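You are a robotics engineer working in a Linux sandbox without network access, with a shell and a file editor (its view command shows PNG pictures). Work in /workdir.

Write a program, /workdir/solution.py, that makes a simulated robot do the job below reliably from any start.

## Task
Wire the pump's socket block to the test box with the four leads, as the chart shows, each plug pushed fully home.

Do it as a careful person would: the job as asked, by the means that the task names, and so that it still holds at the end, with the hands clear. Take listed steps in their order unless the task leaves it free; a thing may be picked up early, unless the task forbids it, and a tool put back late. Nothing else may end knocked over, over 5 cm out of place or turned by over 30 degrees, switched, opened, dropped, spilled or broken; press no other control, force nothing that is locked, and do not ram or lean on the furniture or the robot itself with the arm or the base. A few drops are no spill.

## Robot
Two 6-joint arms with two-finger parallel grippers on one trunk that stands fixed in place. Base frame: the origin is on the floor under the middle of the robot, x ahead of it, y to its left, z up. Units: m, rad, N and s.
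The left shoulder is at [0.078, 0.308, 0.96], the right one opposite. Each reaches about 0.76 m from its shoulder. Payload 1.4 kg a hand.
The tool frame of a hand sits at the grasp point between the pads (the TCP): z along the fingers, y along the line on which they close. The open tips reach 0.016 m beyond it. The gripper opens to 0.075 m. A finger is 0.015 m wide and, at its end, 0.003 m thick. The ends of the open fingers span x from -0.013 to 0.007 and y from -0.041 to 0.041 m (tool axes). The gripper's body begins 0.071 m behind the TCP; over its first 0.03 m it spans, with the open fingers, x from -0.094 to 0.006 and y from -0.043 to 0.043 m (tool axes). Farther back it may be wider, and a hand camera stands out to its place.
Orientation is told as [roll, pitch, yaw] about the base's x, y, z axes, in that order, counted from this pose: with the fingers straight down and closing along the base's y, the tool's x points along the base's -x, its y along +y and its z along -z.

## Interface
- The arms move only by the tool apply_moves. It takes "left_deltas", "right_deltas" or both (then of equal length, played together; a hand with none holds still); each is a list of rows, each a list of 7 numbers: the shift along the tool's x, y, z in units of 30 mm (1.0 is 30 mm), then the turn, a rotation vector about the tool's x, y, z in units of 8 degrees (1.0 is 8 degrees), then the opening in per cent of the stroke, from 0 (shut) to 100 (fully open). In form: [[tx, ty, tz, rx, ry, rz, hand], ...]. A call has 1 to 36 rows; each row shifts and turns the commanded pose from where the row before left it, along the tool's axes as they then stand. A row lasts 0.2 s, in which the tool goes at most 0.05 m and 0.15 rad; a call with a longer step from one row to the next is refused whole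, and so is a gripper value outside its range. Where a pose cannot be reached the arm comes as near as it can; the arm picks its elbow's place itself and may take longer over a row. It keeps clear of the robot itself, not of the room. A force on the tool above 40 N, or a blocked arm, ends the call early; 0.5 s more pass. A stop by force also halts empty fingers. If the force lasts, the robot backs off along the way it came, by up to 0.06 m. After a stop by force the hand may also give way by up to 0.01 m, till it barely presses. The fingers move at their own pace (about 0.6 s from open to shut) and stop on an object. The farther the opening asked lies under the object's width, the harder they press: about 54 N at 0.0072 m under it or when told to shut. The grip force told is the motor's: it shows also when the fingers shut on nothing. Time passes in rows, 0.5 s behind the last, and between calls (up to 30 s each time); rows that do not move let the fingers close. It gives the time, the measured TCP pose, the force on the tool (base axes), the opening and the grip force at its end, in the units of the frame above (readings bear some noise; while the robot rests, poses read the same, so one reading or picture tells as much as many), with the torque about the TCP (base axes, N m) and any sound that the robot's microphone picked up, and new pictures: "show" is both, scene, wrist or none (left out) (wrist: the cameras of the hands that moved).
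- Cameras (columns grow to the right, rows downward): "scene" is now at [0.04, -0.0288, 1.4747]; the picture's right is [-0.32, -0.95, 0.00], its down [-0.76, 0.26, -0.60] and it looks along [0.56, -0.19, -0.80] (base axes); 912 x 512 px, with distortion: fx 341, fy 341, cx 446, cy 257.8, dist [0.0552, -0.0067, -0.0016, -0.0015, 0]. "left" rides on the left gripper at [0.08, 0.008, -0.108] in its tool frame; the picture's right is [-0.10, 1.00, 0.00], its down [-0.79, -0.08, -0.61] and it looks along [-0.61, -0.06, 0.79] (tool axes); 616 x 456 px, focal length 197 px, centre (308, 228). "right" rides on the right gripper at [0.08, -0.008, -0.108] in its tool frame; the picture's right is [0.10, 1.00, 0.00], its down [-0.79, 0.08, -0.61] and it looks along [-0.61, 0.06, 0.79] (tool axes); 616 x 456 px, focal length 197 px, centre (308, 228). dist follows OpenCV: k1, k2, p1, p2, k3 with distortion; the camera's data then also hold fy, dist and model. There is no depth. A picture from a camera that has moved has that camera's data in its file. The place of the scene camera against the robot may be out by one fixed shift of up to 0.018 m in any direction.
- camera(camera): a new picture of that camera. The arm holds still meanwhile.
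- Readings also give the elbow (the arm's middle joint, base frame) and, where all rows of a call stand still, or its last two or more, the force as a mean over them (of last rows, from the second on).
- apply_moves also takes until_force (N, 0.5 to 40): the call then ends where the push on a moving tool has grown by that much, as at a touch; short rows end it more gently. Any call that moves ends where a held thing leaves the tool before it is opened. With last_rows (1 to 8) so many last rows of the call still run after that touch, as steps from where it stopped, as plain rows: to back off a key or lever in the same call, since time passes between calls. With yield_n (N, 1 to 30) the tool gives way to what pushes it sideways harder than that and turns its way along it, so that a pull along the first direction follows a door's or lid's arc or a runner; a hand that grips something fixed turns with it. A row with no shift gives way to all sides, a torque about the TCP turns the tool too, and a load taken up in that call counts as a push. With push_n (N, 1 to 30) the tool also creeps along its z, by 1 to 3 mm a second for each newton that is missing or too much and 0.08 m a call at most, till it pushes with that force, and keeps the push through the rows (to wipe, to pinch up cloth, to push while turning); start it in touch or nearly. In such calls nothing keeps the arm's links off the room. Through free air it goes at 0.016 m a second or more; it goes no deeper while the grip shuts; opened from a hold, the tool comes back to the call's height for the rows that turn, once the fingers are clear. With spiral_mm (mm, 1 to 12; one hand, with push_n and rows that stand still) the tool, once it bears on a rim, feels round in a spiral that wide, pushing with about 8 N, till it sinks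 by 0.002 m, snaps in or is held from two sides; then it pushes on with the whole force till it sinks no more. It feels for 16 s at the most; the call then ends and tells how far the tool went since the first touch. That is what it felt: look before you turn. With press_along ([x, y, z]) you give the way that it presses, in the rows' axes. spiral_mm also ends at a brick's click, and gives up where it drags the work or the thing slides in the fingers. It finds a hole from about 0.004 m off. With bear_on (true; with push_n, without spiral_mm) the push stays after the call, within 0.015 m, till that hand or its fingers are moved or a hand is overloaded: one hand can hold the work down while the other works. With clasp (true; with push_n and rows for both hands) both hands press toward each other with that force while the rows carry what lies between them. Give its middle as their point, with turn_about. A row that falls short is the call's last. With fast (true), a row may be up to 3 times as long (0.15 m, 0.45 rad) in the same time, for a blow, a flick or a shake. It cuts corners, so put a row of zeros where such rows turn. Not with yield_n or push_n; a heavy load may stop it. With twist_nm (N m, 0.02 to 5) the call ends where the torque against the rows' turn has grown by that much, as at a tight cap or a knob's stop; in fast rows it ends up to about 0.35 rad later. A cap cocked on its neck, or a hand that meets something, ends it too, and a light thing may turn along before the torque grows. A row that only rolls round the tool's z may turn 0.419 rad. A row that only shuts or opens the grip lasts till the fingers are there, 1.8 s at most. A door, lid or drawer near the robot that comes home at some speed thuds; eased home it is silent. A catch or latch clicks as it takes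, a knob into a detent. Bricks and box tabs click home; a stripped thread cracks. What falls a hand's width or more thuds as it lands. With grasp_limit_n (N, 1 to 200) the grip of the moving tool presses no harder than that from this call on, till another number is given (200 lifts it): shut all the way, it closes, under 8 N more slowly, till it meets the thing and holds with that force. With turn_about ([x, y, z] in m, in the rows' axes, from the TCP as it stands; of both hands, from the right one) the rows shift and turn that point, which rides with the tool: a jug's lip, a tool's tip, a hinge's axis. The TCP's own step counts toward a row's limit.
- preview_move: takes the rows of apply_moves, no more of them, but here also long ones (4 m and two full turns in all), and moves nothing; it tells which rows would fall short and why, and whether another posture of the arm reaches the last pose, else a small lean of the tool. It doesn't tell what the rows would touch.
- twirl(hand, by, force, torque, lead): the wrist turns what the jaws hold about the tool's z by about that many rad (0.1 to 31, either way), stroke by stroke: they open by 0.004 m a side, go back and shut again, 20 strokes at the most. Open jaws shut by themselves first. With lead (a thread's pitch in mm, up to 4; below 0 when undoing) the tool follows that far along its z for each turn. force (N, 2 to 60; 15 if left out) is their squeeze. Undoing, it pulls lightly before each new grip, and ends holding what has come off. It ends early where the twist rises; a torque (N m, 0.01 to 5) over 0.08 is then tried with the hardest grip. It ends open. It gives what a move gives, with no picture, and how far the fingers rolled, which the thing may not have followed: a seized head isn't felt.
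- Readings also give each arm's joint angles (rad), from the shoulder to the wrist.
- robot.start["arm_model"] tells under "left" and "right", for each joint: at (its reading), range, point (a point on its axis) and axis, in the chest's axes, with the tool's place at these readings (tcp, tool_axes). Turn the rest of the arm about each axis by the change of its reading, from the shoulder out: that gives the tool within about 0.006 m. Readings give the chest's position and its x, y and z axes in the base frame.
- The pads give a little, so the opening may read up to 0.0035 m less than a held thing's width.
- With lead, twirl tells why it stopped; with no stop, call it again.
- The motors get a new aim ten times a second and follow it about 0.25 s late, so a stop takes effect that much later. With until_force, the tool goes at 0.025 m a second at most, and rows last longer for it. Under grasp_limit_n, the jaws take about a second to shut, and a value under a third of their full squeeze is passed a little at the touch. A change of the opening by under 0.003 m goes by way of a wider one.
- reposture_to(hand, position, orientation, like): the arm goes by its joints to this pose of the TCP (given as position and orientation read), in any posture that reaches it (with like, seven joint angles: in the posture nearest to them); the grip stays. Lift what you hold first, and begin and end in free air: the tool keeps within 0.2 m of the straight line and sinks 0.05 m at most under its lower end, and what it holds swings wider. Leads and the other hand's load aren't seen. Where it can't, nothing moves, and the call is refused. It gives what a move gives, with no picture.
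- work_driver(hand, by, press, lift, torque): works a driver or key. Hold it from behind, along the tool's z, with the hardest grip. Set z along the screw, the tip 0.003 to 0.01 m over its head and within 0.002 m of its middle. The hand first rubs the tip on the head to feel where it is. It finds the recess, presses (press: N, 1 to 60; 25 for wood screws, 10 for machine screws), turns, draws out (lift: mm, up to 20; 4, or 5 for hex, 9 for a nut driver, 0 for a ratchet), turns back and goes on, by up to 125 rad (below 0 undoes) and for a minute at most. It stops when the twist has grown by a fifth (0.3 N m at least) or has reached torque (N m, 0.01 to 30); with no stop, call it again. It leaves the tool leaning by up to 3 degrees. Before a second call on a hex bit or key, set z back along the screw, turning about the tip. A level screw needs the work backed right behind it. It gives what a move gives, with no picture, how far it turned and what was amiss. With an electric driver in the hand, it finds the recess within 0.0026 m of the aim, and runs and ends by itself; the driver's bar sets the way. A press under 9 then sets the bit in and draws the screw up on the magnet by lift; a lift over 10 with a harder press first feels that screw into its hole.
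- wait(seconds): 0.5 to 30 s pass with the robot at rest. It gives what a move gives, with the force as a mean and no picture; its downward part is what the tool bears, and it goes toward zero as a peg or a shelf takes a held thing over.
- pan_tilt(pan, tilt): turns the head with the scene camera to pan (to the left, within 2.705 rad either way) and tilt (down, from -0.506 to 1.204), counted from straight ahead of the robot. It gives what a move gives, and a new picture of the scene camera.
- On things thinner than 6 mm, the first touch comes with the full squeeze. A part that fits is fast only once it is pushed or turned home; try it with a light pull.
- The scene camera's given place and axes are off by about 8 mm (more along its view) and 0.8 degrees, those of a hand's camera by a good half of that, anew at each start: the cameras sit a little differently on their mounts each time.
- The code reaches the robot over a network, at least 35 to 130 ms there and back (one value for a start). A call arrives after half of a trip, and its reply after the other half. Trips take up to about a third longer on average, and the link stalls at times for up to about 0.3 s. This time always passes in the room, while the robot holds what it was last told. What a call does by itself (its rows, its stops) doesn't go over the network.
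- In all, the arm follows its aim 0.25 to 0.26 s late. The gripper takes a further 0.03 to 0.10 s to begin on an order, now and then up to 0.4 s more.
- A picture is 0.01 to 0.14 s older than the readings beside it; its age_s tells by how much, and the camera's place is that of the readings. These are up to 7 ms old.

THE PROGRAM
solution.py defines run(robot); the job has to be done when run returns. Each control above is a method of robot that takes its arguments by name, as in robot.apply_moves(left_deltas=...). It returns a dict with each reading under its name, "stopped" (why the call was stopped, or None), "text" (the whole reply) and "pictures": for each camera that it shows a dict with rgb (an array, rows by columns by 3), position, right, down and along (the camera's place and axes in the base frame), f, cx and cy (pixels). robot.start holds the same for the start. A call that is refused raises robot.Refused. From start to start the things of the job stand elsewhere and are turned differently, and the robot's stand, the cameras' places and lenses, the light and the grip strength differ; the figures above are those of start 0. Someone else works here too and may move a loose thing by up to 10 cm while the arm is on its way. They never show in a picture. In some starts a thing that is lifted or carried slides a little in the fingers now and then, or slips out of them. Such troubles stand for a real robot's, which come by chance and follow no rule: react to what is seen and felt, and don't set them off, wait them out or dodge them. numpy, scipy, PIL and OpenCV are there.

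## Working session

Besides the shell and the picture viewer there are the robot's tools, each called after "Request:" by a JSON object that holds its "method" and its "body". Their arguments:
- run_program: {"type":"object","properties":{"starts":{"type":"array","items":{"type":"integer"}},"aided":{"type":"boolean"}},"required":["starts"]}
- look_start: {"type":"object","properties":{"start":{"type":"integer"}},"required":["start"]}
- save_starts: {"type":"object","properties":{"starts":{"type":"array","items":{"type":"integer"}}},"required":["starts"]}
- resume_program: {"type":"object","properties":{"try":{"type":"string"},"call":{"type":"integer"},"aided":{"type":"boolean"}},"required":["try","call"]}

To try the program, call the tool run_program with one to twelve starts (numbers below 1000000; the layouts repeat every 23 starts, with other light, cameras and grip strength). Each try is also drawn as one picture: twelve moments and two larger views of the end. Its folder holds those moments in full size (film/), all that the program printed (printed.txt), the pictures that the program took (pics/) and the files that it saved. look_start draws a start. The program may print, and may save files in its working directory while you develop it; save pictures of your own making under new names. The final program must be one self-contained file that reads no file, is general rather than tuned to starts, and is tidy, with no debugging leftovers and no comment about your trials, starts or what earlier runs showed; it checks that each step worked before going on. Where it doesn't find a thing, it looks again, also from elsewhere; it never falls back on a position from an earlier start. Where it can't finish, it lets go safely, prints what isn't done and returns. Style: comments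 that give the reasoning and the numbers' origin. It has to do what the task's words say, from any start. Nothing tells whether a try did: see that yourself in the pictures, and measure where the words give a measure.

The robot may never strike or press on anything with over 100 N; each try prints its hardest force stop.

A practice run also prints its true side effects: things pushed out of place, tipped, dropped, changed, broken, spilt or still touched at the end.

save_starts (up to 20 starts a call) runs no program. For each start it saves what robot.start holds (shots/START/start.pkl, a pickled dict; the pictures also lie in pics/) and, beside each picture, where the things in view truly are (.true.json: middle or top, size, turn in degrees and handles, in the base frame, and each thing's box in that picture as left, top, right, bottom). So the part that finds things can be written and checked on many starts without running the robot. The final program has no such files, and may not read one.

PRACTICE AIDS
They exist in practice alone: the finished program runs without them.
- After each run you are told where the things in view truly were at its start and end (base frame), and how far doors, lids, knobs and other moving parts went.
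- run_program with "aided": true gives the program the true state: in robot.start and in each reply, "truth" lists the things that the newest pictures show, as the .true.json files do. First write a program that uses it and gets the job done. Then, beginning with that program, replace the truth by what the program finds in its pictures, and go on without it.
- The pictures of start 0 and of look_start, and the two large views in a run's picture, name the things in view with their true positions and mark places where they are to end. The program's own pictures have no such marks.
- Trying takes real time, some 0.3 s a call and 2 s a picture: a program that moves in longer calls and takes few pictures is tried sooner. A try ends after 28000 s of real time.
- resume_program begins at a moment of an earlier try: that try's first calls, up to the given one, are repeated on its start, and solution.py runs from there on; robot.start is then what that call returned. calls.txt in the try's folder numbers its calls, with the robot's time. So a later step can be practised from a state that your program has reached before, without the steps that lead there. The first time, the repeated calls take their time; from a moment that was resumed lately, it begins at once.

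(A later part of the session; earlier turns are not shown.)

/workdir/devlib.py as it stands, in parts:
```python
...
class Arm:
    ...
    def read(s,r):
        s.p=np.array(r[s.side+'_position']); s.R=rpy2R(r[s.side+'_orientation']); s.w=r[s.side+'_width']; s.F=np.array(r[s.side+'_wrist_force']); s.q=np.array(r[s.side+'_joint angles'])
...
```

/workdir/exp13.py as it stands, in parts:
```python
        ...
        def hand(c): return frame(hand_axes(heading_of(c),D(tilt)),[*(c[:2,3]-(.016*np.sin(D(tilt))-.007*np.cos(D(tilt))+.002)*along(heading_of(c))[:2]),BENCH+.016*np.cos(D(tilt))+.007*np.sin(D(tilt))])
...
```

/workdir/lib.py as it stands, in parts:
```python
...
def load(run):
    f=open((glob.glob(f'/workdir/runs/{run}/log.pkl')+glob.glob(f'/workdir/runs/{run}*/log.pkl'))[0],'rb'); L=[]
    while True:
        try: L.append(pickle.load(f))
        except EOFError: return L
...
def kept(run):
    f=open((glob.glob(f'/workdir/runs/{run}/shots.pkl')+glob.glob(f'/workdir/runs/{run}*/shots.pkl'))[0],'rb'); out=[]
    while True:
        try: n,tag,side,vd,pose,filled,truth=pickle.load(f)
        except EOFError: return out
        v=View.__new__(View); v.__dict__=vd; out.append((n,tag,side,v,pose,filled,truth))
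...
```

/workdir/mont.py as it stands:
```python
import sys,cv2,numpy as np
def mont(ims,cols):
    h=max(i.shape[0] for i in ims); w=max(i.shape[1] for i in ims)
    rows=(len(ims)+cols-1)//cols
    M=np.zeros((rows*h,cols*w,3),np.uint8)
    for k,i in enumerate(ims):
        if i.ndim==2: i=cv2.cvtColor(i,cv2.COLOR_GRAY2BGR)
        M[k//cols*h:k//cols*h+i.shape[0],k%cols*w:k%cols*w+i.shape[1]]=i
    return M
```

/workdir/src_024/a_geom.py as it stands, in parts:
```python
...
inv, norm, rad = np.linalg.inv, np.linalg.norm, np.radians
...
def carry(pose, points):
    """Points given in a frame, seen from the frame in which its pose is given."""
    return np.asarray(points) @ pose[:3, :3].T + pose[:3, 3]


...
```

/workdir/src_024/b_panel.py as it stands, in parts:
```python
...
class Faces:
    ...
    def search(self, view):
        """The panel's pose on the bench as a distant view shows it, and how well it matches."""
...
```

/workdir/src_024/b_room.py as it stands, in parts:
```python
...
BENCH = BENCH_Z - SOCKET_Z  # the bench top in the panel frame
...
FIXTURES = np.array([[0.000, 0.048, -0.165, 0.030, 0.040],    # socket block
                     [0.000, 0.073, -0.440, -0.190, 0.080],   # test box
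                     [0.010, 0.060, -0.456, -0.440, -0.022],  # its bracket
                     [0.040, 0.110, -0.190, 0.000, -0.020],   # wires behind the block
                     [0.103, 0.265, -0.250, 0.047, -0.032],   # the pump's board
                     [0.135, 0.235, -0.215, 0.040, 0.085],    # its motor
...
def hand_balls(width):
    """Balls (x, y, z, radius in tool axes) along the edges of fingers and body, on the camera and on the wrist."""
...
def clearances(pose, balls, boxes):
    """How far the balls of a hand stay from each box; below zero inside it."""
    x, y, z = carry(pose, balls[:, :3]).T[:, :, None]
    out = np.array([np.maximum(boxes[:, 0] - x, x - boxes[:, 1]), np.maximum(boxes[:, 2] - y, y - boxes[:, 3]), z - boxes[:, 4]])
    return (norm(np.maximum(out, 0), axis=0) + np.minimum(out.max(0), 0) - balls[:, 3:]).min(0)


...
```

```bash
cd /workdir; cat dev.py main.py main_drop.py build.sh t54.py; grep -n "== green PE" -A70 runs/024_start42/notes.txt | cut -c1-220 | head -120
```

```text
import pickle as _pk
np.set_printoptions(precision=1,suppress=True,linewidth=200)
D=np.radians; K6=np.r_[[1000]*3,[57.3]*3]
class Spy:
    def __init__(s,robot):
        s._r=robot; s.start=robot.start; s.Refused=robot.Refused; s.n=0; s.truth=[]
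        s.f=open('log.pkl','wb'); _pk.dump(('start',{},robot.start),s.f); globals()['SPY']=s
    def __getattr__(s,name):
        def call(**kw):
            if name=='apply_moves': kw=fumble(kw)
            r=getattr(s._r,name)(**kw); s.n+=1
            if r.get('truth'): s.truth=r['truth']
            extra=[l for l in r['text'].split('\n') if name=='apply_moves' and (not any(l.startswith(p) for p in('time','left','right','chest','head','stops so')) or 'reach' in l)]
            if extra: note('      !',[l[:150] for l in extra])
            _pk.dump((name,kw,{k:v for k,v in r.items() if k!='pictures'}),s.f); s.f.flush(); return r
        return call
DROPS={}; _rng=np.random.default_rng(); _calls={}
def fumble(kw):
    """Practice only: opens the grip in the middle of a carry, to try the recovery. DROPS: {n-th take: n-th call with the plug}"""
    key=next(iter(kw)); rows=kw[key]; f=_sys._getframe(2); names=[]
    while f: names.append(f.f_code.co_name); f=f.f_back
    if 'JOB' in globals() and JOB.active and len(JOB.active.cargo) and JOB.holds(JOB.active) and 'fit_plug' in names and not {'press','put_back','pick','let_go'}&set(names):
        n=sum(t[0]=='take' for t in JOB.tried); _calls[n]=_calls.get(n,0)+1
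        if n in DROPS and _calls[n]>=DROPS[n] and len(rows)<=32:
            del DROPS[n]; k=int(_rng.integers(0,len(rows))); note('  EMULATED DROP row',k,'of',len(rows),names[:6],pp(JOB.active.pose))
            kw={key:rows[:k]+[[0]*6+[35]]*2+[[0]*7]+rows[k:]}
    return kw
def note(*a):
    with open('notes.txt','a') as f: print(SPY.n,*a,file=f)
def st(A,tag,goal=None):
    note(tag,'pos',A.pose[:3,3]*1000,'cmd-pos',gap(A.reading,A.command)*K6,'' if goal is None else f'goal-pos {gap(A.pose,goal)*K6}','F',np.array(A.reply[A.side+'_wrist_force']),'w',A.width,'sq',A.squeeze)
def true_plugs(colour,y0):
    return [(np.array(t['centre'])-[.491,y0,.785]-.008*along(D(t['yaw']+90)),D(t['yaw']+90),t['tilt']) for t in SPY.truth if t['name']==colour+' plug']
def pp(pose): return '(%.0f,%.0f,%.0f h%.0f)'%(*(pose[:3,3]*1000),np.degrees(heading_of(pose)))
def _true(colour):
    if 'y0' not in SPY.__dict__: SPY.y0=np.mean([inv(a.base)[1,3] for a in JOB.arms])
    return true_plugs(colour,SPY.y0)
def tp(colour): return ' '.join('(%.0f,%.0f,%.0f h%.0f t%d)'%(*(c*1000),np.degrees((h+np.pi)%(2*np.pi)-np.pi),t) for c,h,t in _true(colour))
def in_hand(arm,colour):
    T=_true(colour)
    if not T: return ''
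    p=(arm.pose@HELD)[:3,3]; c,h,t=min(T,key=lambda x:norm(x[0]-p))
    return '(%.1f,%.1f,%.1f t%d) rel (%.1f,%.1f,%.1f)'%(*(c*1000),t,*((c-p)*1000))
import sys as _sys, time as _time
def keep(view,tag,arm):
    with open('shots.pkl','ab') as f: _pk.dump((SPY.n,tag,arm.side,view.__dict__,arm.pose,dict(JOB.faces.filled),SPY.truth),f)
    return view
_sight=Job.sight
def _keep_sight(self,view):
    f=_sys._getframe(1); keep(view,f.f_code.co_name+' '+str(f.f_locals.get('colour','')),self.active); return _sight(self,view)
Job.sight=_keep_sight
_init=Job.__init__
def _job_init(self,robot): _init(self,robot); globals()['JOB']=self
Job.__init__=_job_init
_run=run
def run(robot):
    _run(Spy(robot)); note('END',SPY.n,' | '.join(tp(c) for c in CHART))
DROPS.update({int(n):int(_rng.integers(1,9)) for n in _rng.choice(np.arange(1,9),2,replace=False)})
def run(robot):
    _run(Spy(robot)); note('END',SPY.n,' | '.join(tp(c) for c in CHART))
#!/bin/bash
cd /workdir; cat src/[a-y]_*.py dev.py $1 > solution.py; python3 -c "import solution"
# history of seated plugs' depth
from lib import *
for d in sorted(sum([glob.glob(f'runs/{a}*') for a in sys.argv[1:]],[])):
    L=load(d[5:]); H={}
    for i,(n,kw,r) in enumerate(L):
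        for t in r.get('truth') or []:
            c=t['centre']
            if t['name'].endswith('plug') and c[0]>.4795 and c[0]<.486 and abs(c[2]-.785)<.003:
                k=(t['name'][:-5],round(c[1]*200)/200); v=round(c[0]*1000)
                if k not in H or H[k][-1][1]!=v: H.setdefault(k,[]).append((i,v))
    print(d[5:],{k:v for k,v in H.items() if v[-1][1]<483})
36:109 == green PE
37-111 view left (60,195,130 h-35)
38-112    seen green (98,143,-38 h-10) 0.84 13 doubt 0.0
39-112    seen green (47,150,-38 h173) 0.39 5 doubt 7.0
40-112    seen green (-78,-33,-38 h-48) 0.32 10 doubt 8.7
41-112    seen green (-133,61,-38 h109) 0.29 10 doubt 9.6
42-112    orders [1.9] [1.9] []
43-112    drag 0.8 (33,154,-25 h-10) (5,183,-25 h-44) -> (61,152,-38 h-15)
44-112    truth (101,141,-38 h-12 t90) (-16,-4,0 h0 t90)
45-112   do drag -1.07 left ['(31,155,-43 h-10)', '(33,154,-25 h-10)', '(5,183,-25 h-44)']
46-115    aside -0.0003829102939273813
47-117    near pos [ 35.  154.4  -8.3] cmd-pos [ -5.7  -0.1 -10.8   0.9   0.9   0.3] goal-pos [-1.8 -0.3 -0.7 -0.   0.2 -0.3] F [-0.2  0.4  1.5] w 0.022 sq 0.1
48-118    down pos [ 34.  153.1 -24.5] cmd-pos [ -5.5   0.7 -15.8   0.7   1.    0.2] goal-pos [-0.8  0.9 -0.5 -0.2  0.3 -0.3] F [-0.1  0.7  4.4] w 0.022 sq 0.1
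49-119    pinched pos [ 35.1 153.6 -24.5] cmd-pos [ -6.6   0.2 -15.8   0.5   1.3   0.2]  F [1.  0.3 5.5] w 0.0021 sq 55.0
50-129    dragged pos [  6.7 181.9 -19.5] cmd-pos [ -4.1   2.7 -10.2  -0.2   1.1  -0.2]  F [1.2 0.3 1.4] w 0.002 sq 55.2
51:132 == green PE
52-134 view left (60,195,130 h-35)
53-135    seen green (63,147,-38 h-31) 0.84 8 doubt 0.0
54-135    seen green (-15,190,-38 h151) 0.34 8 doubt 8.2
55-135    seen green (-76,-34,-38 h-48) 0.32 10 doubt 8.7
56-135    seen green (-135,65,-38 h110) 0.28 11 doubt 9.8
57-135    orders [0.] [0.] []
58-135    truth (65,147,-39 h-32 t90) (-16,-4,0 h0 t90)
59-135   do fit_plug 0.00 left ['(63,147,-38 h-31)', '(54,152,-26 h-31)']
60-138    hover (61,148,-38 h-31) 0.78 truth (65,147,-39 h-32 t90) (-16,-4,0 h0 t90)
61-142    near pos [ 52.4 150.9 -11.1] cmd-pos [ 8.4  3.  14.2  0.5 -1.5 -0.1] goal-pos [ 0.   2.   1.3 -0.1  0.3  0.1] F [-1.5 -0.1 -2.4] w 0.026 sq 0.0
62-144    down pos [ 53.  151.2 -26.3] cmd-pos [ -2.7   4.1 -11.8   0.7   0.2   0.1] goal-pos [-0.6  1.6  0.5 -0.2  0.3  0.3] F [-1.4  0.8  4.5] w 0.026 sq 0.1
63-145    shut pos [ 54.1 151.1 -26.1] cmd-pos [ -3.8   4.3 -11.9   0.7   0.6   0. ]  F [-1.6  0.4  3.5] w 0.0119 sq 54.9
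64-152    carried True pos [ -95.6 -296.    43.5] cmd-pos [ -3.5   0.2 -10.1  -0.4   0.6  -0.3]  F [0.2 0.1 1. ] w 0.0119 sq 54.6
65-156       align 16 [-0.   2.3  0.1 -0.  -0.1 -0. ]
66-156    in hand [ 0.1 -2.1  1.4] 0.65 ahead -2.4 true (-47.0,-294.1,6.0 t89) rel (1.3,-4.2,-0.1)
67-157       before [-5.7 -1.2  6.6]
68-160       creep [-1.5 -2.6  4. ]
69-161       creep [-1.5 -2.1  5.2]
70-162       align 16 [-2.  -0.3 -0.6  0.1  0.1 -0.3]
71-162    touch [-3.6 -2.3  3.7] true (-30.0,-297.1,6.0 t89) rel (1.2,-4.5,0.9)
72-164       slide [-5.5 -2.8  0.8]
73-165       slide [-3.   0.3 -2.7]
74-166       slide [-0.8  0.9 -2.7]
75-169       align 15 [-1.8 -0.3 -0.3  0.   0.  -0.2]
76-169    8 N [ 2.   0.2 -0.7] true (-24.0,-299.1,0.0 t89) rel (1.6,-4.3,0.1)
77-171       ! ['stopped in row 4 (left hand): the arm was blocked; the commanded pose is now the measured one']
78-171    f 17 pos [ -33.2 -286.1    7.9] cmd-pos [0. 0. 0. 0. 0. 0.]  F [-2.5  2.1  0.1] w 0.0119 sq 55.4
79-173       ! ['stopped in row 8 (left hand): the arm was blocked (hand on something outside); the commanded pose is now the measured one']
80-173    f 20 pos [ -29.3 -285.6    7.9] cmd-pos [0. 0. 0. 0. 0. 0.]  F [-1.1  0.3 -1.4] w 0.0119 sq 54.9
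81-175       ! ['heard: snap', 'stopped in row 9 (left hand): the arm was blocked (hand on something outside); the commanded pose is now the measured one']
82-175    f 22 pos [ -28.8 -285.7    7.9] cmd-pos [0. 0. 0. 0. 0. 0.]  F [-3.4  3.5 -0.1] w 0.0119 sq 54.9
83-177       ! ['stopped in row 8 (left hand): the arm was blocked (hand on something outside); the commanded pose is now the measured one']
84-177    f 24 pos [ -27.8 -285.5    8.5] cmd-pos [0. 0. 0. 0. 0. 0.]  F [-1.5  0.9  0.8] w 0.0119 sq 54.8
85-179       align 16 [ 2.7  0.4  1.  -0.2 -0.1  0.5]
86-179    pressed [12.5  0.3 -0.8] True
87-182 == yellow 12 uF
88-187 view right (-20,-585,200 h-0)
89-188    seen yellow (69,-496,-38 h8) 0.85 15 doubt 0.0
90-188    seen yellow (75,-551,-38 h6) 0.84 15 doubt 0.0
91-188    seen yellow (27,-557,-38 h-170) 0.42 4 doubt 6.2
92-188    seen yellow (-84,-586,-38 h-174) 0.36 16 doubt 7.6
93-188    orders [0.9 2.2] [0.3 1.6] []
94-188    truth (66,-501,-38 h7 t90) (73,-554,-38 h7 t90)
95-188   do fit_plug 0.00 right ['(69,-496,-38 h8)', '(59,-498,-26 h8)']
96-191    hover (67,-495,-38 h7) 0.87 truth (66,-501,-38 h7 t90) (73,-554,-38 h7 t90)
97-193    near pos [  57.7 -498.    -6.6] cmd-pos [ -3.4   3.3 -12.3   0.3   0.8  -0.6] goal-pos [-0.3  1.5 -3.2  0.2  0.1 -0.1] F [0.2 0.1 1.9] w 0.0261 sq 0.1
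98-194    down pos [  57.2 -497.8  -26.6] cmd-pos [ -3.9   3.6 -14.9   0.4   1.1  -0.6] goal-pos [ 0.2  1.4  0.8  0.3  0.3 -0. ] F [-1.3 -1.   4.1] w 0.0261 sq 0.0
99-195    shut pos [  57.3 -495.8  -26.8] cmd-pos [ -4.1   1.6 -14.7  -0.    1.2  -0.6]  F [-1.3 -0.1  5.4] w 0.0123 sq 54.8
100-201    carried True pos [ -93.6 -376.5   49.4] cmd-pos [ 3.3  0.9  5.5 -0.2 -1.5 -0.6]  F [ 4.7 -1.7 -2. ] w 0.0123 sq 55.0
101-202   EMULATED DROP row 4 of 5 ['send', 'move', 'insert', 'fit_plug', 'wire', '<genexpr>'] (-94,-377,49 h-0)
102-203       ! ['heard: thud']
103-203    LOST
104-206 == yellow 12 uF
105-208 view right (-100,-455,140 h-0)
106-209    seen yellow (-56,-364,-38 h30) 0.89 38 doubt 0.0
107-209    seen yellow (11,-556,-38 h9) 0.47 38 doubt 5.0
108-209    seen yellow (-174,-461,-38 h76) 0.36 26 doubt 7.7
109-209    seen yellow (-173,-520,-38 h123) 0.35 20 doubt 7.9
110-209    orders [0.4 3.2] [0.4 inf] ['(44,-550,-38 h11)']
111-209    truth (-56,-369,-38 h29 t90) (73,-554,-38 h7 t90)
112-211 view right (-110,-245,120 h-0)
113-212    seen yellow (73,-552,-38 h6) 0.89 9 doubt 0.0
114-212    seen yellow (-57,-364,-38 h29) 0.87 13 doubt 0.0
115-212    orders [0.4 0.4] [0.1 0.1] []
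116-212    truth (-56,-369,-38 h29 t90) (73,-554,-38 h7 t90)
117-212   do fit_plug 0.00 right ['(-57,-364,-38 h29)', '(-66,-369,-26 h29)']
118-215    hover (-57,-363,-38 h30) 0.86 truth (-56,-369,-38 h29 t90) (73,-554,-38 h7 t90)
119-217    near pos [ -67.1 -369.   -10. ] cmd-pos [-2.1  1.8 -4.6  0.3  0.1  0.8] goal-pos [ 1.1  0.7  0.2 -0.2  0.   0.3] F [-0.3  0.7  2.5] w 0.0259 sq 0.1
120-218    down pos [ -66.3 -369.2  -26.7] cmd-pos [-3.6  2.  -7.7  0.2  0.1  0.8] goal-pos [ 0.3  1.   0.9 -0.3  0.   0.2] F [-1.  -0.4  6.2] w 0.0258 sq 0.0
121-219    shut pos [ -65.  -369.8  -26.8] cmd-pos [-4.9  2.4 -7.7  0.4  0.7  0.6]  F [-1.4  0.2  6.3] w 0.012 sq 54.9
```

```bash
cd /workdir; python3 t54.py 022 023 024; cat lib.py
```

```text
022_start1 {}
022_start10 {}
022_start11 {}
022_start12 {('red', -0.08): [(546, 482)], ('red', 0.09): [(796, 482)]}
022_start14 {}
022_start16 {}
022_start17 {}
022_start3 {}
022_start4 {}
022_start41 {}
022_start6 {}
022_start7 {}
023_start13 {('blue', 0.095): [(333, 483), (711, 482), (727, 483), (729, 482)]}
023_start15 {}
023_start20 {}
023_start21 {('red', 0.14): [(1321, 481), (1323, 483), (1326, 482)]}
023_start22 {}
023_start24 {('green', -0.21): [(214, 482)]}
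023_start26 {}
023_start27 {}
023_start28 {}
023_start29 {}
023_start8 {('red', -0.08): [(549, 483), (646, 482)]}
023_start9 {}
024_start31 {('yellow', -0.24): [(234, 483), (384, 482)]}
024_start32 {}
024_start34 {}
024_start35 {('red', 0.09): [(425, 481), (427, 482)]}
024_start36 {}
024_start37 {}
024_start38 {}
024_start39 {}
024_start40 {}
024_start42 {('green', -0.26): [(173, 481)]}
024_start43 {}
024_start44 {}
import os; os.environ["OMP_NUM_THREADS"]="1"; os.environ["OPENBLAS_NUM_THREADS"]="1"
import glob,pickle,json,time,os,sys
for _f in sorted(glob.glob('/workdir/src/[a-y]_*.py')): exec(compile(open(_f).read(),_f,'exec'))
from mont import mont
np.set_printoptions(precision=2,suppress=True,linewidth=170)
def load(run):
    f=open((glob.glob(f'/workdir/runs/{run}/log.pkl')+glob.glob(f'/workdir/runs/{run}*/log.pkl'))[0],'rb'); L=[]
    while True:
        try: L.append(pickle.load(f))
        except EOFError: return L
def up(rgb): return rgb[::-1,::-1,::-1].copy()
def crop(im,x,y,w,h,k): return cv2.resize(im[y:y+h,x:x+w],None,fx=k,fy=k,interpolation=cv2.INTER_CUBIC)
def caption(im,t): cv2.putText(im,str(t),(5,22),0,.7,(0,0,255),2); return im
def shots(run):
    out=[]
    for side,tag,vd,pose,w,truth,ib in pickle.load(open(glob.glob(f'/workdir/runs/{run}*/shots.pkl')[0],'rb')):
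        v=View.__new__(View); v.__dict__=vd; out.append((side,tag,v,pose,w,truth,ib))
    return out
def boxes_on(im,v,B=None):
    for b in (FIXTURES if B is None else B):
        c=np.array([[x,y,z] for x in b[:2] for y in b[2:4] for z in (BENCH,b[4])])
        for i in range(8):
            for j in (1,2,4):
                if not i&j:
                    p=np.linspace(c[i],c[i|j],20); p=p[((p-v.pose[:3,3])@v.pose[:3,2])>.03]
                    if len(p)>1: cv2.polylines(im,[(v.pixels(p)*16).astype(np.int32)],False,(255,0,255),1,cv2.LINE_AA,4)
    return im
def kept(run):
    f=open((glob.glob(f'/workdir/runs/{run}/shots.pkl')+glob.glob(f'/workdir/runs/{run}*/shots.pkl'))[0],'rb'); out=[]
    while True:
        try: n,tag,side,vd,pose,filled,truth=pickle.load(f)
        except EOFError: return out
        v=View.__new__(View); v.__dict__=vd; out.append((n,tag,side,v,pose,filled,truth))
def grid(ims,cols,name='v/a.png'):
    h,w=ims[0].shape[:2]; ims=ims+[np.zeros_like(ims[0])]*(-len(ims)%cols)
    cv2.imwrite(name,np.vstack([np.hstack(ims[i:i+cols]) for i in range(0,len(ims),cols)]))
```

```bash
cd /workdir; cat > t55.py <<'E'
# pushes: per insertion, sequence of (force, blocked row, advance)
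import glob,re,sys
for d in sorted(sum([glob.glob(f'runs/{a}*') for a in sys.argv[1:]],[])):
    L=open(d+'/notes.txt').read().split('\n'); cur=''; seq=[]; ex=''
    for l in L:
        m=re.match(r'\d+ == (.*)',l)
        if m: cur=m.group(1)[:14]
        if ' ! ' in l:
            ex+=('S' if 'snap' in l else '')+('B'+re.search(r'row (\d+)',l).group(1)+('h' if 'outside' in l else '') if 'blocked' in l else '')
        if ' 8 N ' in l: ex=''; seq=[]
        m=re.match(r'\d+\s+f (\d+) pos \[\s*(\S+)',l)
        if m: seq.append((m.group(1),float(m.group(2)),ex)); ex=''
        m=re.match(r'\d+\s+(pressed|again) (.*)',l)
        if m:
            print(d[5:],cur,' '.join('%s:%+.1f%s'%(f,x-seq[0][1],e) for f,x,e in seq),'|',m.group(1),m.group(2)[:26]); seq=[]
E
python3 t55.py 024 | cut -c1-150
```

```text
024_start31 green EARTH 17:+0.0 20:+5.0S 22:+5.4 | pressed [13.6  0.  -4.5] True
024_start31 green PE 17:+0.0S 20:+2.0 | pressed [13.8  0.2 -4.9] True
024_start31 yellow 12 uF 17:+0.0B5 20:+5.2SB11 22:+5.0B11 | pressed [13.7  0.2 -1.8] True
024_start31 blue V 17:+0.0 20:+5.3S 22:+5.8 | pressed [13.1 -0.1  2.2] True
024_start31 blue N 17:+0.0S 20:+2.3 | pressed [13.6  0.4 -2.2] True
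024_start31 red L 17:+0.0S 20:+1.4 | pressed [10.7  0.3  2.3] True
024_start31 red U 17:+0.0 20:+2.8 22:+1.8SB2 24:+6.1 | pressed [ 9.8 -0.   2.4] True
024_start31 yellow Z 17:+0.0S 20:+2.2 | pressed [13.9  0.2 -2.9] True
024_start32 green EARTH 17:+0.0B5 20:+4.5SB10 22:+4.9B10 | pressed [13.9  0.  -2.9] True
024_start32 green PE 17:+0.0S 20:+1.9 | pressed [13.8  0.3 -3.3] True
024_start32 yellow 12 uF 17:+0.0B5 20:+5.4SB11 22:+5.4B11 | pressed [13.6  0.2  1.9] True
024_start32 yellow Z 17:+0.0S 20:+1.4 | pressed [13.6  0.1  0.7] True
024_start32 blue V 17:+0.0S 20:+1.7 | pressed [10.7 -0.1  1.1] True
024_start32 blue N 17:+0.0S 20:+1.9 | pressed [10.5  0.2  2.5] True
024_start32 red L 17:+0.0S 20:+1.4 | pressed [10.8  0.4  4. ] True
024_start32 red U 17:+0.0S 20:+1.9 | pressed [13.4  2.   1.5] True
024_start34 green EARTH 17:+0.0B5 20:+0.9B11 22:+1.8B12 24:+5.2SB13 24:+4.9B11 | pressed [13.9  0.2  0.9] True
024_start34 green PE 17:+0.0 20:+5.5S 22:+5.9 | pressed [13.7  0.2 -3.9] True
024_start34 yellow 12 uF 17:+0.0B5 20:+5.7SB10 22:+6.1B10 | pressed [13.6  0.  -0.3] True
024_start34 yellow Z 17:+0.0S 20:+1.9 | pressed [13.8  0.  -0.3] True
024_start34 blue V 17:+0.0 20:+3.9SB2 22:+6.3 | pressed [12.5  0.   2.2] True
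024_start34 blue N 17:+0.0 20:+4.8S 22:+5.3 | pressed [13.7  0.3  0.6] True
024_start34 red L 17:+0.0S 20:+1.7 | pressed [13.8  0.2  1.8] True
024_start34 red U 17:+0.0S 20:+2.4 | pressed [10.6 -0.1  1.4] True
024_start35 blue V 17:+0.0 20:+5.1S 22:+5.5 | pressed [13.7  0.1  2.2] True
024_start35 blue N 17:+0.0S 20:+2.1 | pressed [12.4  0.4  0.5] True
024_start35 red L 17:+0.0S 20:+1.7 | pressed [13.6  0.2 -0. ] True
024_start35 red U 17:+0.0 20:+1.7SB2 22:+2.0B9 | pressed [12.5  0.2  1. ] True
024_start35 green EARTH 17:+0.0B5 20:+4.6SB10 22:+5.0B10 | pressed [13.5  0.2 -2.3] True
024_start35 green PE 17:+0.0S 20:+2.6 | pressed [13.7  0.5 -2.6] True
024_start35 yellow 12 uF 17:+0.0B5 20:+4.6SB11 22:+4.6B11 | pressed [13.6  0.2  2. ] True
024_start35 yellow Z 17:+0.0 20:+5.1S 22:+5.9 | pressed [13.6 -0.  -1.5] True
024_start36 green EARTH 17:+0.0B5 20:+5.3SB11 22:+5.0B11 | pressed [13.8  0.3 -2.1] True
024_start36 green PE 17:+0.0S 20:+2.2 | pressed [13.7  0.4 -5.3] True
024_start36 yellow 12 uF 17:+0.0B5 20:+4.5SB10 22:+7.5 | pressed [11.6  0.3  2.6] True
024_start36 yellow Z 17:+0.0S 20:+1.5 | pressed [13.7  0.1 -0. ] True
024_start36 blue V 17:+0.0 20:+5.2S 22:+5.7 | pressed [12.1 -0.1  1.6] True
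024_start36 blue N 17:+0.0S 20:+2.0 | pressed [13.7  0.3  0.3] True
024_start36 red L 17:+0.0S 20:+1.6 | pressed [11.5  0.5  2.4] True
024_start36 red U 17:+0.0S 20:-3.3B2 | pressed [12.6 -0.   2.2] True
024_start37 green EARTH 17:+0.0B5 20:+5.8SB10 22:+8.4 | pressed [14.   0.4 -2.7] True
024_start37 green PE 17:+0.0S 20:+1.6 | pressed [13.6  1.3  0.3] True
024_start37 yellow 12 uF 17:+0.0B5 20:+1.5B11 22:+4.6SB12 24:+5.4B11 | pressed [12.3  0.1  2.2] True
024_start37 yellow Z 17:+0.0 20:+5.1S 22:+5.6 | pressed [11.1 -0.   0.9] True
024_start37 blue V 17:+0.0 20:+6.0S 22:+6.4 | pressed [13.3 -0.1 -1.4] True
024_start37 blue N 17:+0.0 20:+5.0S 22:+5.5 | pressed [13.7  0.6  1. ] True
024_start37 red L 17:+0.0 20:+4.6S 22:+5.0 | pressed [11.6  0.3  3.5] True
024_start37 red U 17:+0.0 20:+5.2S 22:+5.8 | pressed [13.  -0.   0.3] True
024_start38 green EARTH 17:+0.0B5 20:+5.0SB11 22:+5.0B11 | pressed [13.9 -0.  -3.6] True
024_start38 green PE 17:+0.0S 20:+2.0 | pressed [13.7  0.2 -6. ] True
024_start38 yellow 12 uF 17:+0.0B5 20:+5.7SB11 22:+5.7B11 | pressed [13.2  0.2 -0.7] True
024_start38 yellow Z 17:+0.0 20:+5.7S 22:+6.3 | pressed [13.8 -0.  -1.1] True
024_start38 blue V 17:+0.0 20:+5.3S 22:+5.9 | pressed [12.2 -0.1  3.3] True
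024_start38 blue N 17:+0.0S 20:+2.0 | pressed [13.7  0.2 -1.8] True
024_start38 red L 17:+0.0 20:+5.0S 22:+5.5 | pressed [10.6  0.2  3.3] True
024_start38 red U 17:+0.0S 20:+1.6 | pressed [13.7  0.1  1.3] True
024_start39 green EARTH 17:+0.0S 20:+1.4 | pressed [12.3  0.1 -2.5] True
024_start39 green PE 17:+0.0B4 20:+5.6SB8 22:+5.1B8 | pressed [13.7  0.3 -3. ] True
024_start39 yellow 12 uF 17:+0.0B5 20:+1.3B11 22:+5.0SB12 24:+5.1B11 | pressed [9.3 1.1 1.4] True
024_start39 yellow Z 17:+0.0 20:+5.2S 22:+5.6 | pressed [12.1  0.1  3.3] True
024_start39 blue V 17:+0.0 20:+1.3 22:+2.5 24:+3.4 24:+3.9 | pressed [6.  0.1 3.3] False
024_start39 again V 0.003 17:+0.0S 20:+1.6 | again 6.2 pos [-21.7 -89.6  13.5
024_start39 blue N 17:+0.0B4 20:+4.4SB7 22:+4.7B7 | pressed [13.9  0.5 -0.1] True
024_start39 red L 17:+0.0 20:+2.5SB2 22:+2.6B10 | pressed [10.9  0.3  3.7] True
024_start39 red U 17:+0.0S 20:+1.5 | pressed [10.4  0.1  3.6] True
024_start40 yellow 12 uF 17:+0.0B5 20:+5.8SB11 22:+5.8B11 | pressed [13.3  0.3 -0.2] True
024_start40 yellow Z 17:+0.0S 20:+1.4 | pressed [10.1  0.2 -0.8] True
024_start40 blue V 17:+0.0S 20:+1.5 | pressed [11.7  0.   2.4] True
024_start40 blue N 17:+0.0S 20:+1.6 | pressed [10.9  0.4  0.6] True
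024_start40 red L 17:+0.0 20:+5.5S 22:+6.2 | pressed [13.6  0.4 -0.3] True
024_start40 red U 17:+0.0S 20:+1.9 | pressed [10.3 -0.   2.7] True
024_start40 green EARTH 17:+0.0B5 20:+4.8SB10 22:+4.8B10 | pressed [13.6 -0.1 -5.3] True
024_start40 green PE 17:+0.0S 20:+2.2 | pressed [13.7  0.5 -2.7] True
024_start42 green EARTH 17:+0.0 20:+5.1S 22:+5.5 | pressed [13.8  0.  -4.2] True
024_start42 green PE 17:+0.0B4 20:+3.9B8h 22:+4.4SB9h 24:+5.4B8h | pressed [12.5  0.3 -0.8] True
024_start42 yellow 12 uF 17:+0.0B5 20:+5.0SB11 22:+6.2B11 | pressed [13.8 -0.  -0.4] True
024_start42 yellow Z 17:+0.0 20:+5.2S 22:+5.6 | pressed [13.7 -0.2  1.3] True
024_start42 blue V 17:+0.0S 20:+1.5 | pressed [13.8 -0.1  2.2] True
024_start42 blue N 17:+0.0B5 20:+4.3SB11 22:+4.6B11 | pressed [13.8  0.1 -0.7] True
024_start42 red L 17:+0.0B5 20:+6.0SB10 22:+6.1B10 | pressed [13.9  0.1 -0.4] True
024_start42 red U 17:+0.0S 20:+1.6 | pressed [12.2 -0.4  1.5] True
024_start43 green EARTH 17:+0.0S 20:+1.6 | pressed [13.9  0.  -4.1] True
024_start43 green PE 17:+0.0S 20:+1.7 | pressed [13.1  0.5 -1.9] True
024_start43 yellow 12 uF 17:+0.0B5 20:+1.5B11 22:+6.3SB12 24:+5.7B11 | pressed [13.8  0.2  3.2] True
024_start43 yellow Z 17:+0.0S 20:+1.4 | pressed [10.1 -0.1  5. ] True
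024_start43 blue V 17:+0.0 20:+5.6S 22:+6.4 | pressed [13.8  0.  -0.1] True
024_start43 blue N 17:+0.0S 20:+1.8 | pressed [13.7  0.3 -0.5] True
024_start43 red L 17:+0.0 20:+4.9S 22:+5.5 | pressed [11.7  0.3  3.4] True
024_start43 red U 17:+0.0S 20:+3.4 | pressed [13.6 -0.   0.1] True
024_start44 green EARTH 17:+0.0B5 20:+3.0B11 22:+5.9SB12 24:+6.0B11 | pressed [13.8  0.1 -5.5] True
024_start44 green PE 17:+0.0S 20:+2.1 | pressed [13.8  0.2 -3.3] True
024_start44 yellow 12 uF 17:+0.0B5 20:+1.6B11 22:+6.4SB12 24:+6.0B11 | pressed [13.   0.1  1. ] True
024_start44 yellow Z 17:+0.0 20:+1.2 22:+2.6 24:+4.3 24:+4.6 | pressed [ 6.4 -0.1  2. ] False
024_start44 again Z 0.003 17:+0.0SB8 20:+4.2 | again 3.4 pos [ -24.2 -134.4   1
024_start44 blue V 17:+0.0 20:+5.1S 22:+5.8 | pressed [12.8 -0.1  3.2] True
024_start44 blue N 17:+0.0 20:-1.2B2 22:+4.2 24:-1.4B2 24:+4.9 | pressed [6.9 0.5 1.5] False
024_start44 again N 0.003 17:+0.0 20:+5.7S 22:+6.2 | again 6.8 pos [ -22.2 -255.1   1
024_start44 red L 17:+0.0 20:+5.7S 22:+6.2 | pressed [13.7  0.2 -0.4] True
024_start44 red U 17:+0.0S 20:+1.9 | pressed [13.7 -0.1  3. ] True
```

```bash
cd /workdir; cat t29.py; ls runs/024_start42 runs/024_start42/film; ls runs/024_start42/pics | sed -n 40,70p; grep -c outside runs/02[234]*/notes.txt | grep -v ':0'; python3 - <<'E'
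from lib import *
L=load('024_start42')
for i in (166,168,171,173,175,177,178):
    n,kw,r=L[i]
    print(i,n,r.get('left_position'),np.degrees(r.get('left_orientation')),r.get('left_joint angles'),r.get('left_elbow'),r.get('stopped'),[ (t['centre'],t['yaw'],t['tilt']) for t in r.get('truth') or [] if t['name']=='green plug'])
print(L[175][2]['text'])
E
```

```text
from lib import *
K=kept(sys.argv[1]); want=[int(x) for x in sys.argv[2:]]
ims=[caption(up(k[3].rgb),f'{k[0]} {k[1]}') for k in K if k[0] in want]
grid(ims,min(len(ims),3))
runs/024_start42:
calls.txt
film
film.png
log.pkl
notes.txt
pics
printed.txt
shots.pkl
solution.py

runs/024_start42/film:
00_0s.png
01_39s.png
02_71s.png
03_119s.png
04_150s.png
05_215s.png
06_269s.png
07_378s.png
08_467s.png
09_644s.png
10_761s.png
11_885s.png
070_left.png
074_left.json
074_left.png
078_left.json
078_left.png
081_left.json
081_left.png
085_left.json
085_left.png
089_left.json
089_left.png
105_left.json
105_left.png
110_left.json
110_left.png
118_left.json
118_left.png
127_left.json
127_left.png
134_left.json
134_left.png
137_left.json
137_left.png
159_left.json
159_left.png
163_left.json
163_left.png
183_left.json
183_left.png
189_left.json
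189_left.png
runs/022_start16/notes.txt:1
runs/023_start9/notes.txt:2
runs/024_start42/notes.txt:3
166 apply_moves [0.4614, -0.2516, 0.7923] [-54.6  -26.99  36.1 ] [0.951, 1.178, 0.0, 1.141, -0.183, 1.845, 1.183] [0.2147, 0.083, 1.0613] None [([0.473, -0.26, 0.785], -88.0, 89), ([0.483, 0.035, 0.785], -90.0, 90)]
168 apply_moves [0.4671, -0.2489, 0.7949] [-54.89 -27.39  36.27] [0.941, 1.178, 0.0, 1.14, -0.187, 1.843, 1.171] [0.2122, 0.0879, 1.0606] None [([0.475, -0.26, 0.785], -89.0, 89), ([0.483, 0.035, 0.785], -90.0, 90)]
171 apply_moves [0.4674, -0.2501, 0.7934] [-55.29 -26.59  35.81] [0.935, 1.183, 0.0, 1.136, -0.195, 1.82, 1.175] [0.218, 0.0869, 1.0601] stopped in row 4 (left hand): the arm was blocked; the commanded pose is now the measured one [([0.478, -0.26, 0.785], -89.0, 89), ([0.483, 0.035, 0.785], -90.0, 90)]
173 apply_moves [0.4713, -0.2495, 0.7934] [-55.41 -27.1   35.92] [0.932, 1.192, 0.0, 1.122, -0.194, 1.82, 1.164] [0.2175, 0.0863, 1.0586] stopped in row 8 (left hand): the arm was blocked (hand on something outside); the commanded pose is now the measured one [([0.481, -0.26, 0.785], -90.0, 89), ([0.483, 0.035, 0.785], -90.0, 90)]
175 apply_moves [0.4718, -0.2496, 0.7934] [-55.52 -26.87  36.21] [0.932, 1.194, 0.0, 1.119, -0.192, 1.824, 1.171] [0.2197, 0.0864, 1.055] stopped in row 9 (left hand): the arm was blocked (hand on something outside); the commanded pose is now the measured one [([0.481, -0.26, 0.785], -89.0, 89), ([0.483, 0.035, 0.785], -90.0, 90)]
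177 apply_moves [0.4728, -0.2494, 0.794] [-55.12 -26.41  36.78] [0.932, 1.196, 0.0, 1.105, -0.169, 1.829, 1.187] [0.2197, 0.0866, 1.0555] stopped in row 8 (left hand): the arm was blocked (hand on something outside); the commanded pose is now the measured one [([0.481, -0.26, 0.786], -87.0, 89), ([0.483, 0.035, 0.785], -90.0, 90)]
178 apply_moves [0.4706, -0.2509, 0.7935] [-54.89 -26.3   36.1 ] [0.932, 1.196, 0.0, 1.103, -0.168, 1.822, 1.183] [0.2179, 0.0884, 1.0583] None [([0.481, -0.26, 0.785], -87.0, 89), ([0.483, 0.035, 0.785], -90.0, 90)]
time: 251.6
left_position: [0.4718, -0.2496, 0.7934]
left_orientation: [-0.969, -0.469, 0.632]
left_wrist_force: [-3.4, 3.5, -0.1]
left_moment: [-0.03, 0.01, -0.01]
left_width: 0.0119
left_grasp_force: 54.9
left_joint angles: [0.932, 1.194, 0.0, 1.119, -0.192, 1.824, 1.171]
left_elbow: [0.2197, 0.0864, 1.055]
right_position: [0.3073, -0.5125, 1.0089]
right_orientation: [-0.077, -0.304, 0.047]
right_wrist_force: [1.0, -0.4, -0.5]
right_moment: [0.0, 0.01, -0.01]
right_width: 0.0751
right_grasp_force: 0.0
right_joint angles: [-0.698, 0.079, 0.0, 1.621, 1.164, 1.424, -0.712]
right_elbow: [0.0895, -0.3256, 1.2232]
left joints allow a turn about the tool's z of: [3.316, -0.873]
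chest position: [0.0003, -0.0001, 0.9601]
chest axes: [[1.0, 0.0003, 0.0], [-0.0003, 1.0, -0.0001], [0.0, 0.0001, 1.0]]
head pan, tilt: [-0.232, 1.0]
heard: snap
stops so far: 3
stopped in row 9 (left hand): the arm was blocked (hand on something outside); the commanded pose is now the measured one
```

```bash
cd /workdir; python3 t29.py 024_start42 156 162 169 179; grep -B12 -A6 outside runs/022_start16/notes.txt runs/023_start9/notes.txt | cut -c1-190; python3 - <<'E'
from lib import *
K=kept('024_start42')
for k in K:
    if k[0] in (156,162,169,179):
        n,tag,side,v,pose,filled,truth=k
        B=hand_balls(.012); P=carry(pose,B[:,:3])
        print(n,pose[:3,3]*1000,'max x',(P[:,0]+B[:,3]).max()*1000,B[np.argmax(P[:,0]+B[:,3])],'min z above bench',((P[:,2]-B[:,3]).min()-BENCH)*1000,B[np.argmin(P[:,2]-B[:,3])], clearances(pose,B,FIXTURES)[:3]*1000)
E
```

```text
runs/022_start16/notes.txt-155       align 16 [-1.4  0.1 -0.7  0.  -0.1 -0.2]
runs/022_start16/notes.txt-155    touch [-5.3  8.   5.4] true (-30.0,-290.6,-1.0 t90) rel (4.4,-5.4,0.5)
runs/022_start16/notes.txt-157       slide [-5.7  5.4  1.7]
runs/022_start16/notes.txt-158       slide [-5.4 -0.2 -3. ]
runs/022_start16/notes.txt-159       slide [-5.5 -0.3 -3.5]
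runs/022_start16/notes.txt-160       slide [-5.   0.3 -3.9]
runs/022_start16/notes.txt-163       align 17 [-2.8 -0.4 -0.6  0.2  0.1 -0.3]
runs/022_start16/notes.txt-163    8 N [-0.9  0.4 -1.3] true (-26.0,-300.8,0.0 t91) rel (4.1,-5.2,1.1)
runs/022_start16/notes.txt-165       ! ['stopped in row 4 (left hand): the arm was blocked; the commanded pose is now the measured one']
runs/022_start16/notes.txt-165    f 17 pos [ -37.3 -287.3    6.9] cmd-pos [0. 0. 0. 0. 0. 0.]  F [-0.7  0.2  0.8] w 0.0115 sq 51.0
runs/022_start16/notes.txt-167       ! ['heard: snap', 'stopped in row 8 (left hand): the arm was blocked; the commanded pose is now the measured one']
runs/022_start16/notes.txt-167    f 20 pos [ -32.2 -287.3    6.4] cmd-pos [0. 0. 0. 0. 0. 0.]  F [-1.  -0.3 -0.3] w 0.0115 sq 51.0
runs/022_start16/notes.txt:169       ! ['stopped in row 8 (left hand): the arm was blocked (hand on something outside); the commanded pose is now the measured one']
runs/022_start16/notes.txt-169    f 22 pos [ -31.1 -287.3    7.1] cmd-pos [0. 0. 0. 0. 0. 0.]  F [-3.4  2.2  1.2] w 0.0115 sq 50.6
runs/022_start16/notes.txt-171       align 17 [ 2.5  1.1  0.6 -0.2 -0.1  0.2]
runs/022_start16/notes.txt-171    pressed [13.8  0.5 -1.1] True
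runs/022_start16/notes.txt-174 == yellow 12 uF
runs/022_start16/notes.txt-179 view right (-100,-455,140 h-0)
runs/022_start16/notes.txt-180    seen yellow (188,-516,-38 h20) 0.85 6 doubt 0.0
--
runs/023_start9/notes.txt-536       align 9 [-1.1 -0.8  0.1 -0.3  0.2 -0.1]
runs/023_start9/notes.txt-536    in hand [-0.2  5.6 -2.3] 0.79 ahead -1.5 true (-49.1,-259.2,14.0 t75) rel (-0.3,-1.6,8.6)
runs/023_start9/notes.txt-537       before [-5.8  1.2  5.8]
runs/023_start9/notes.txt-539       creep [12.3  0.  11.6]
runs/023_start9/notes.txt-540       creep [15.1 -1.4  9.9]
runs/023_start9/notes.txt-541       creep [15.3 -1.2  7.1]
runs/023_start9/notes.txt-542       align 11 [ 0.2  0.3  0.3  0.1 -0.1  0.1]
runs/023_start9/notes.txt-542    touch [15.6 -0.5  7.8] true (-13.1,-257.1,11.0 t75) rel (-0.2,-1.7,9.1)
runs/023_start9/notes.txt-543       slide [17.6 -0.1  3.1]
runs/023_start9/notes.txt-546       align 11 [-1.5 -0.5 -0.7 -0.1  0.  -0.4]
runs/023_start9/notes.txt-546    8 N [19.   0.3  3.2] true (-10.1,-256.1,6.0 t75) rel (-0.7,-1.3,8.6)
runs/023_start9/notes.txt-548    f 17 pos [ -15.2 -251.3   10.1] cmd-pos [ 84.9  20.9  53.6  -6.6 -14.8  10.7]  F [-18.2   4.5   0.6] w 0.0121 sq 54.7
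runs/023_start9/notes.txt:550       ! ['stopped in row 2 (left hand): the arm was blocked (hand on something outside); the commanded pose is now the measured one']
runs/023_start9/notes.txt-550    f 20 pos [ -15.3 -254.6    9.8] cmd-pos [0. 0. 0. 0. 0. 0.]  F [ 1.2 -3.5 -0.1] w 0.0121 sq 54.2
runs/023_start9/notes.txt-552    f 22 pos [ -10.4 -248.5   10.4] cmd-pos [108.   32.8  76.   -7.9 -20.1  14.5]  F [-30.    8.3  -1.2] w 0.0121 sq 54.8
runs/023_start9/notes.txt:554       ! ['stopped in row 2 (left hand): the arm was blocked (hand on something outside); the commanded pose is now the measured one']
runs/023_start9/notes.txt-554    f 24 pos [ -14.3 -253.9    9.7] cmd-pos [0. 0. 0. 0. 0. 0.]  F [-2.4  2.2 -1. ] w 0.0121 sq 54.5
runs/023_start9/notes.txt-556    f 24 pos [  -9.9 -248.1   10.6] cmd-pos [114.1  34.8  84.9  -9.  -22.2  15.8]  F [-29.1   7.9  -0.7] w 0.0122 sq 54.8
runs/023_start9/notes.txt-559       align 12 [-0.1  0.2 -0.5  0.1  0.1  0.3]
runs/023_start9/notes.txt-559    pressed [6.6 0.4 2.7] False
runs/023_start9/notes.txt-562 == again N 0.003
runs/023_start9/notes.txt-569       align 18 [ 0.3  0.5  0.  -0.  -0.2 -0.1]
156 [ -58.37 -281.32   14.68] max x -40.19228602391643 [-0.09  0.04 -0.07  0.  ] min z above bench 41.78419830935071 [0.01 0.01 0.02 0.  ] [ 48.48  41.03 157.1 ]
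```

View /workdir/v/a.png

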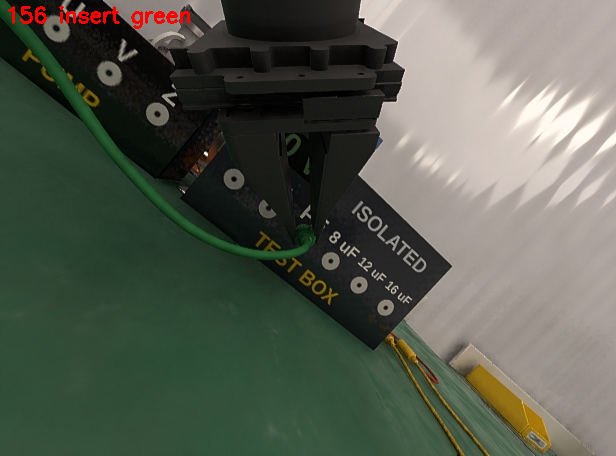

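```bash
cd /workdir; cat > t56.py <<'E'
import glob,re,sys,numpy as np
np.set_printoptions(precision=1,suppress=True,linewidth=170)
R=[];A=[]
for d in sorted(sum([glob.glob(f'runs/{a}*') for a in sys.argv[1:]],[])):
    L=open(d+'/notes.txt').read().split('\n')
    for i,l in enumerate(L):
        if '  down pos' in l:
            v=[np.array(x.split(),float) for x in re.findall(r'\[([^\]]*)\]',l)]
            nx=[k for k in L[i+1:i+4] if 'shut pos' in k or 'pinched' in k]
            w=[np.array(x.split(),float) for x in re.findall(r'\[([^\]]*)\]',nx[0])] if nx else None
            R.append((d[5:],l.split()[0],v[0],v[1][2],v[2][2],v[3][2],w[-1] if w else None,'shut' in (nx[0] if nx else '')))
        m=re.search(r'in hand.* ahead (\S+) .*rel \((\S+?),',l)
        if m: A.append((float(m.group(1)),float(m.group(2))))
F=np.array([r[5] for r in R]); G=np.array([r[4] for r in R])
print(len(R),np.percentile(F,[0,5,25,50,75,95,99,100]),np.percentile(G,[0,5,25,50,75,95,99,100]))
for r in sorted(R,key=lambda r:-r[5])[:14]: print(r)
print('by shut force')
for r in sorted(R,key=lambda r:-np.linalg.norm(r[6] if r[6] is not None else 0))[:10]: print(r)
A=np.array(A); print(np.percentile(A,[1,5,25,50,75,95,99],axis=0).T)
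E
python3 t56.py 022 023 024; grep -h "force" runs/02[234]*/notes.txt | cut -c1-170 | head; grep -n -B6 -A4 "^297 " runs/024_start34/notes.txt | cut -c1-200
```

```text
524 [ 1.9  3.3  4.6  5.6  6.7  9.1 12.6 20.5] [-15.2  -1.1   0.1   0.5   1.    1.7   2.    3. ]
('022_start4', '562', array([ -35.1, -433.2,   -9.9]), np.float64(-30.1), np.float64(-15.2), np.float64(20.5), array([-4.4,  1.3,  2.6]), False)
('023_start26', '389', array([-136.5, -302.5,  -27.8]), np.float64(-10.1), np.float64(2.0), np.float64(18.0), array([-1.7, -2.1,  7.6]), True)
('024_start43', '326', array([ -48.1, -549.6,  -26.2]), np.float64(-14.2), np.float64(0.4), np.float64(13.7), array([-3.4,  1.3,  6.8]), True)
('024_start34', '296', array([ -96.8, -431.2,  -26.5]), np.float64(-9.5), np.float64(0.7), np.float64(13.5), array([ 0.5,  0.3, -0.5]), True)
('024_start36', '533', array([ -62.7, -501.6,  -27. ]), np.float64(-10.6), np.float64(1.2), np.float64(13.1), array([-5.3,  1.5, 10.1]), True)
('023_start13', '593', array([ -68. , -490.7,  -25.8]), np.float64(-12.7), np.float64(-0.0), np.float64(12.8), array([-3.8,  0. , 10.5]), True)
('022_start12', '192', array([-46.7, 155.6, -24. ]), np.float64(-14.3), np.float64(-1.8), np.float64(11.8), array([-3.1,  1. ,  6.9]), True)
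('022_start10', '164', array([-60.3,  83.9, -26.4]), np.float64(-11.9), np.float64(0.6), np.float64(11.5), array([-4.5,  0.1,  8.8]), True)
('022_start7', '185', array([-64.1, 152.3, -24.6]), np.float64(-15.8), np.float64(-1.2), np.float64(10.9), array([-5.4, -0.4, 10.5]), True)
('024_start34', '332', array([-131.4, -441.5,  -26.3]), np.float64(-7.1), np.float64(0.5), np.float64(10.5), array([-3. , -0.4,  6. ]), True)
('022_start12', '121', array([-90.2, 180.3, -24.8]), np.float64(-11.8), np.float64(-0.2), np.float64(10.3), array([-2. , -0.4,  9.1]), False)
('024_start37', '185', array([-144.4,  126.6,  -25.8]), np.float64(-8.7), np.float64(0.8), np.float64(10.3), array([-3. ,  0.6, 10. ]), False)
('024_start32', '141', array([-56.6,  72.2, -26.7]), np.float64(-11.9), np.float64(0.9), np.float64(10.2), array([-3.3, -0.7,  6.5]), True)
('022_start41', '149', array([ -18.7, -547.6,  -24.1]), np.float64(-17.4), np.float64(-1.7), np.float64(10.1), array([-4.8,  0.6, 10.4]), True)
by shut force
('023_start20', '254', array([-189.5, -546.4,  -24.6]), np.float64(-8.6), np.float64(-0.4), np.float64(9.9), array([-2.9,  1.5, 12.9]), False)
('022_start7', '185', array([-64.1, 152.3, -24.6]), np.float64(-15.8), np.float64(-1.2), np.float64(10.9), array([-5.4, -0.4, 10.5]), True)
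('024_start40', '358', array([-114.2, -425.2,  -25.3]), np.float64(-12.9), np.float64(0.3), np.float64(9.8), array([-1.4, -0.4, 11.6]), False)
('024_start36', '533', array([ -62.7, -501.6,  -27. ]), np.float64(-10.6), np.float64(1.2), np.float64(13.1), array([-5.3,  1.5, 10.1]), True)
('022_start41', '149', array([ -18.7, -547.6,  -24.1]), np.float64(-17.4), np.float64(-1.7), np.float64(10.1), array([-4.8,  0.6, 10.4]), True)
('024_start31', '341', array([-153. , -519.1,  -26.1]), np.float64(-11.2), np.float64(1.1), np.float64(10.0), array([-2.7,  0.9, 11. ]), False)
('023_start13', '593', array([ -68. , -490.7,  -25.8]), np.float64(-12.7), np.float64(-0.0), np.float64(12.8), array([-3.8,  0. , 10.5]), True)
('024_start34', '270', array([-148. , -390.5,  -25.9]), np.float64(-11.5), np.float64(0.8), np.float64(9.9), array([-0.7, -0.6, 11.1]), False)
('024_start37', '185', array([-144.4,  126.6,  -25.8]), np.float64(-8.7), np.float64(0.8), np.float64(10.3), array([-3. ,  0.6, 10. ]), False)
('023_start9', '143', array([-148.2,   17. ,  -26.3]), np.float64(-11.1), np.float64(1.3), np.float64(8.9), array([-3.1,  1.5,  9.8]), False)
[[-6.5 -4.9 -2.2 -0.9 -0.1  1.5  2.9]
 [-5.6 -3.8 -0.1  2.8  7.5 19.1 25.7]]
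563       ! ['stopped in row 1 (right hand): the force on the tool passed its limit at 40 N (the readings are from after the stop); the commanded pose is now the me']
297       ! ['stopped in row 1 (right hand): the force on the tool passed its limit at 40 N (the readings are from after the stop); the commanded pose is now the me']
161-286    orders [0.] [0.] []
162-286    truth (-0,-376,0 h-180 t90) (-72,-422,-38 h-149 t90)
163-286   do fit_plug 0.00 right ['(-83,-425,-38 h30)', '(-92,-430,-26 h30)']
164-289    hover (-86,-425,-38 h32) 0.89 truth (-0,-376,0 h-180 t90) (-72,-422,-38 h-149 t90)
165-294    near pos [ -95.8 -431.4  -11.2] cmd-pos [-0.7  5.7  6.9  1.  -0.5  1.3] goal-pos [ 1.6  0.9  1.4  0.1 -0.2  0.5] F [ 2.3 -0.5 -2.6] w 0.0256 sq 0.1
166-296    down pos [ -96.8 -431.2  -26.5] cmd-pos [-6.6  4.  -9.5  0.5  1.4  1.2] goal-pos [ 2.7  0.7  0.7  0.  -0.3  0.4] F [-5.7 -2.9 13.5] w 0.0256 sq 0.1
167:297       ! ['stopped in row 1 (right hand): the force on the tool passed its limit at 40 N (the readings are from after the stop); the commanded pose is now the me']
168:297    shut pos [ -95.2 -427.7  -26.4] cmd-pos [0. 0. 0. 0. 0. 0.]  F [ 0.5  0.3 -0.5] w 0.0177 sq 0.1
169-300 == yellow Z
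170-303 view right (-100,-455,140 h-0)
171-304    seen yellow (-80,-421,-38 h23) 0.78 38 doubt 0.0
172-304    seen yellow (-65,-427,-38 h109) 0.42 38 doubt 6.2
```

```bash
cd /workdir; python3 - <<'E'
import cv2,glob,numpy as np
fs=sorted(glob.glob('shots/*/pics/*scene*.png')); print(len(fs),fs[:3])
ims=[cv2.imread(f) for f in (fs[0],fs[7])]
cv2.imwrite('v/a.png',np.vstack(ims))
E
```

```text
40 ['shots/0/pics/000_scene.png', 'shots/1/pics/000_scene.png', 'shots/10/pics/000_scene.png']
```

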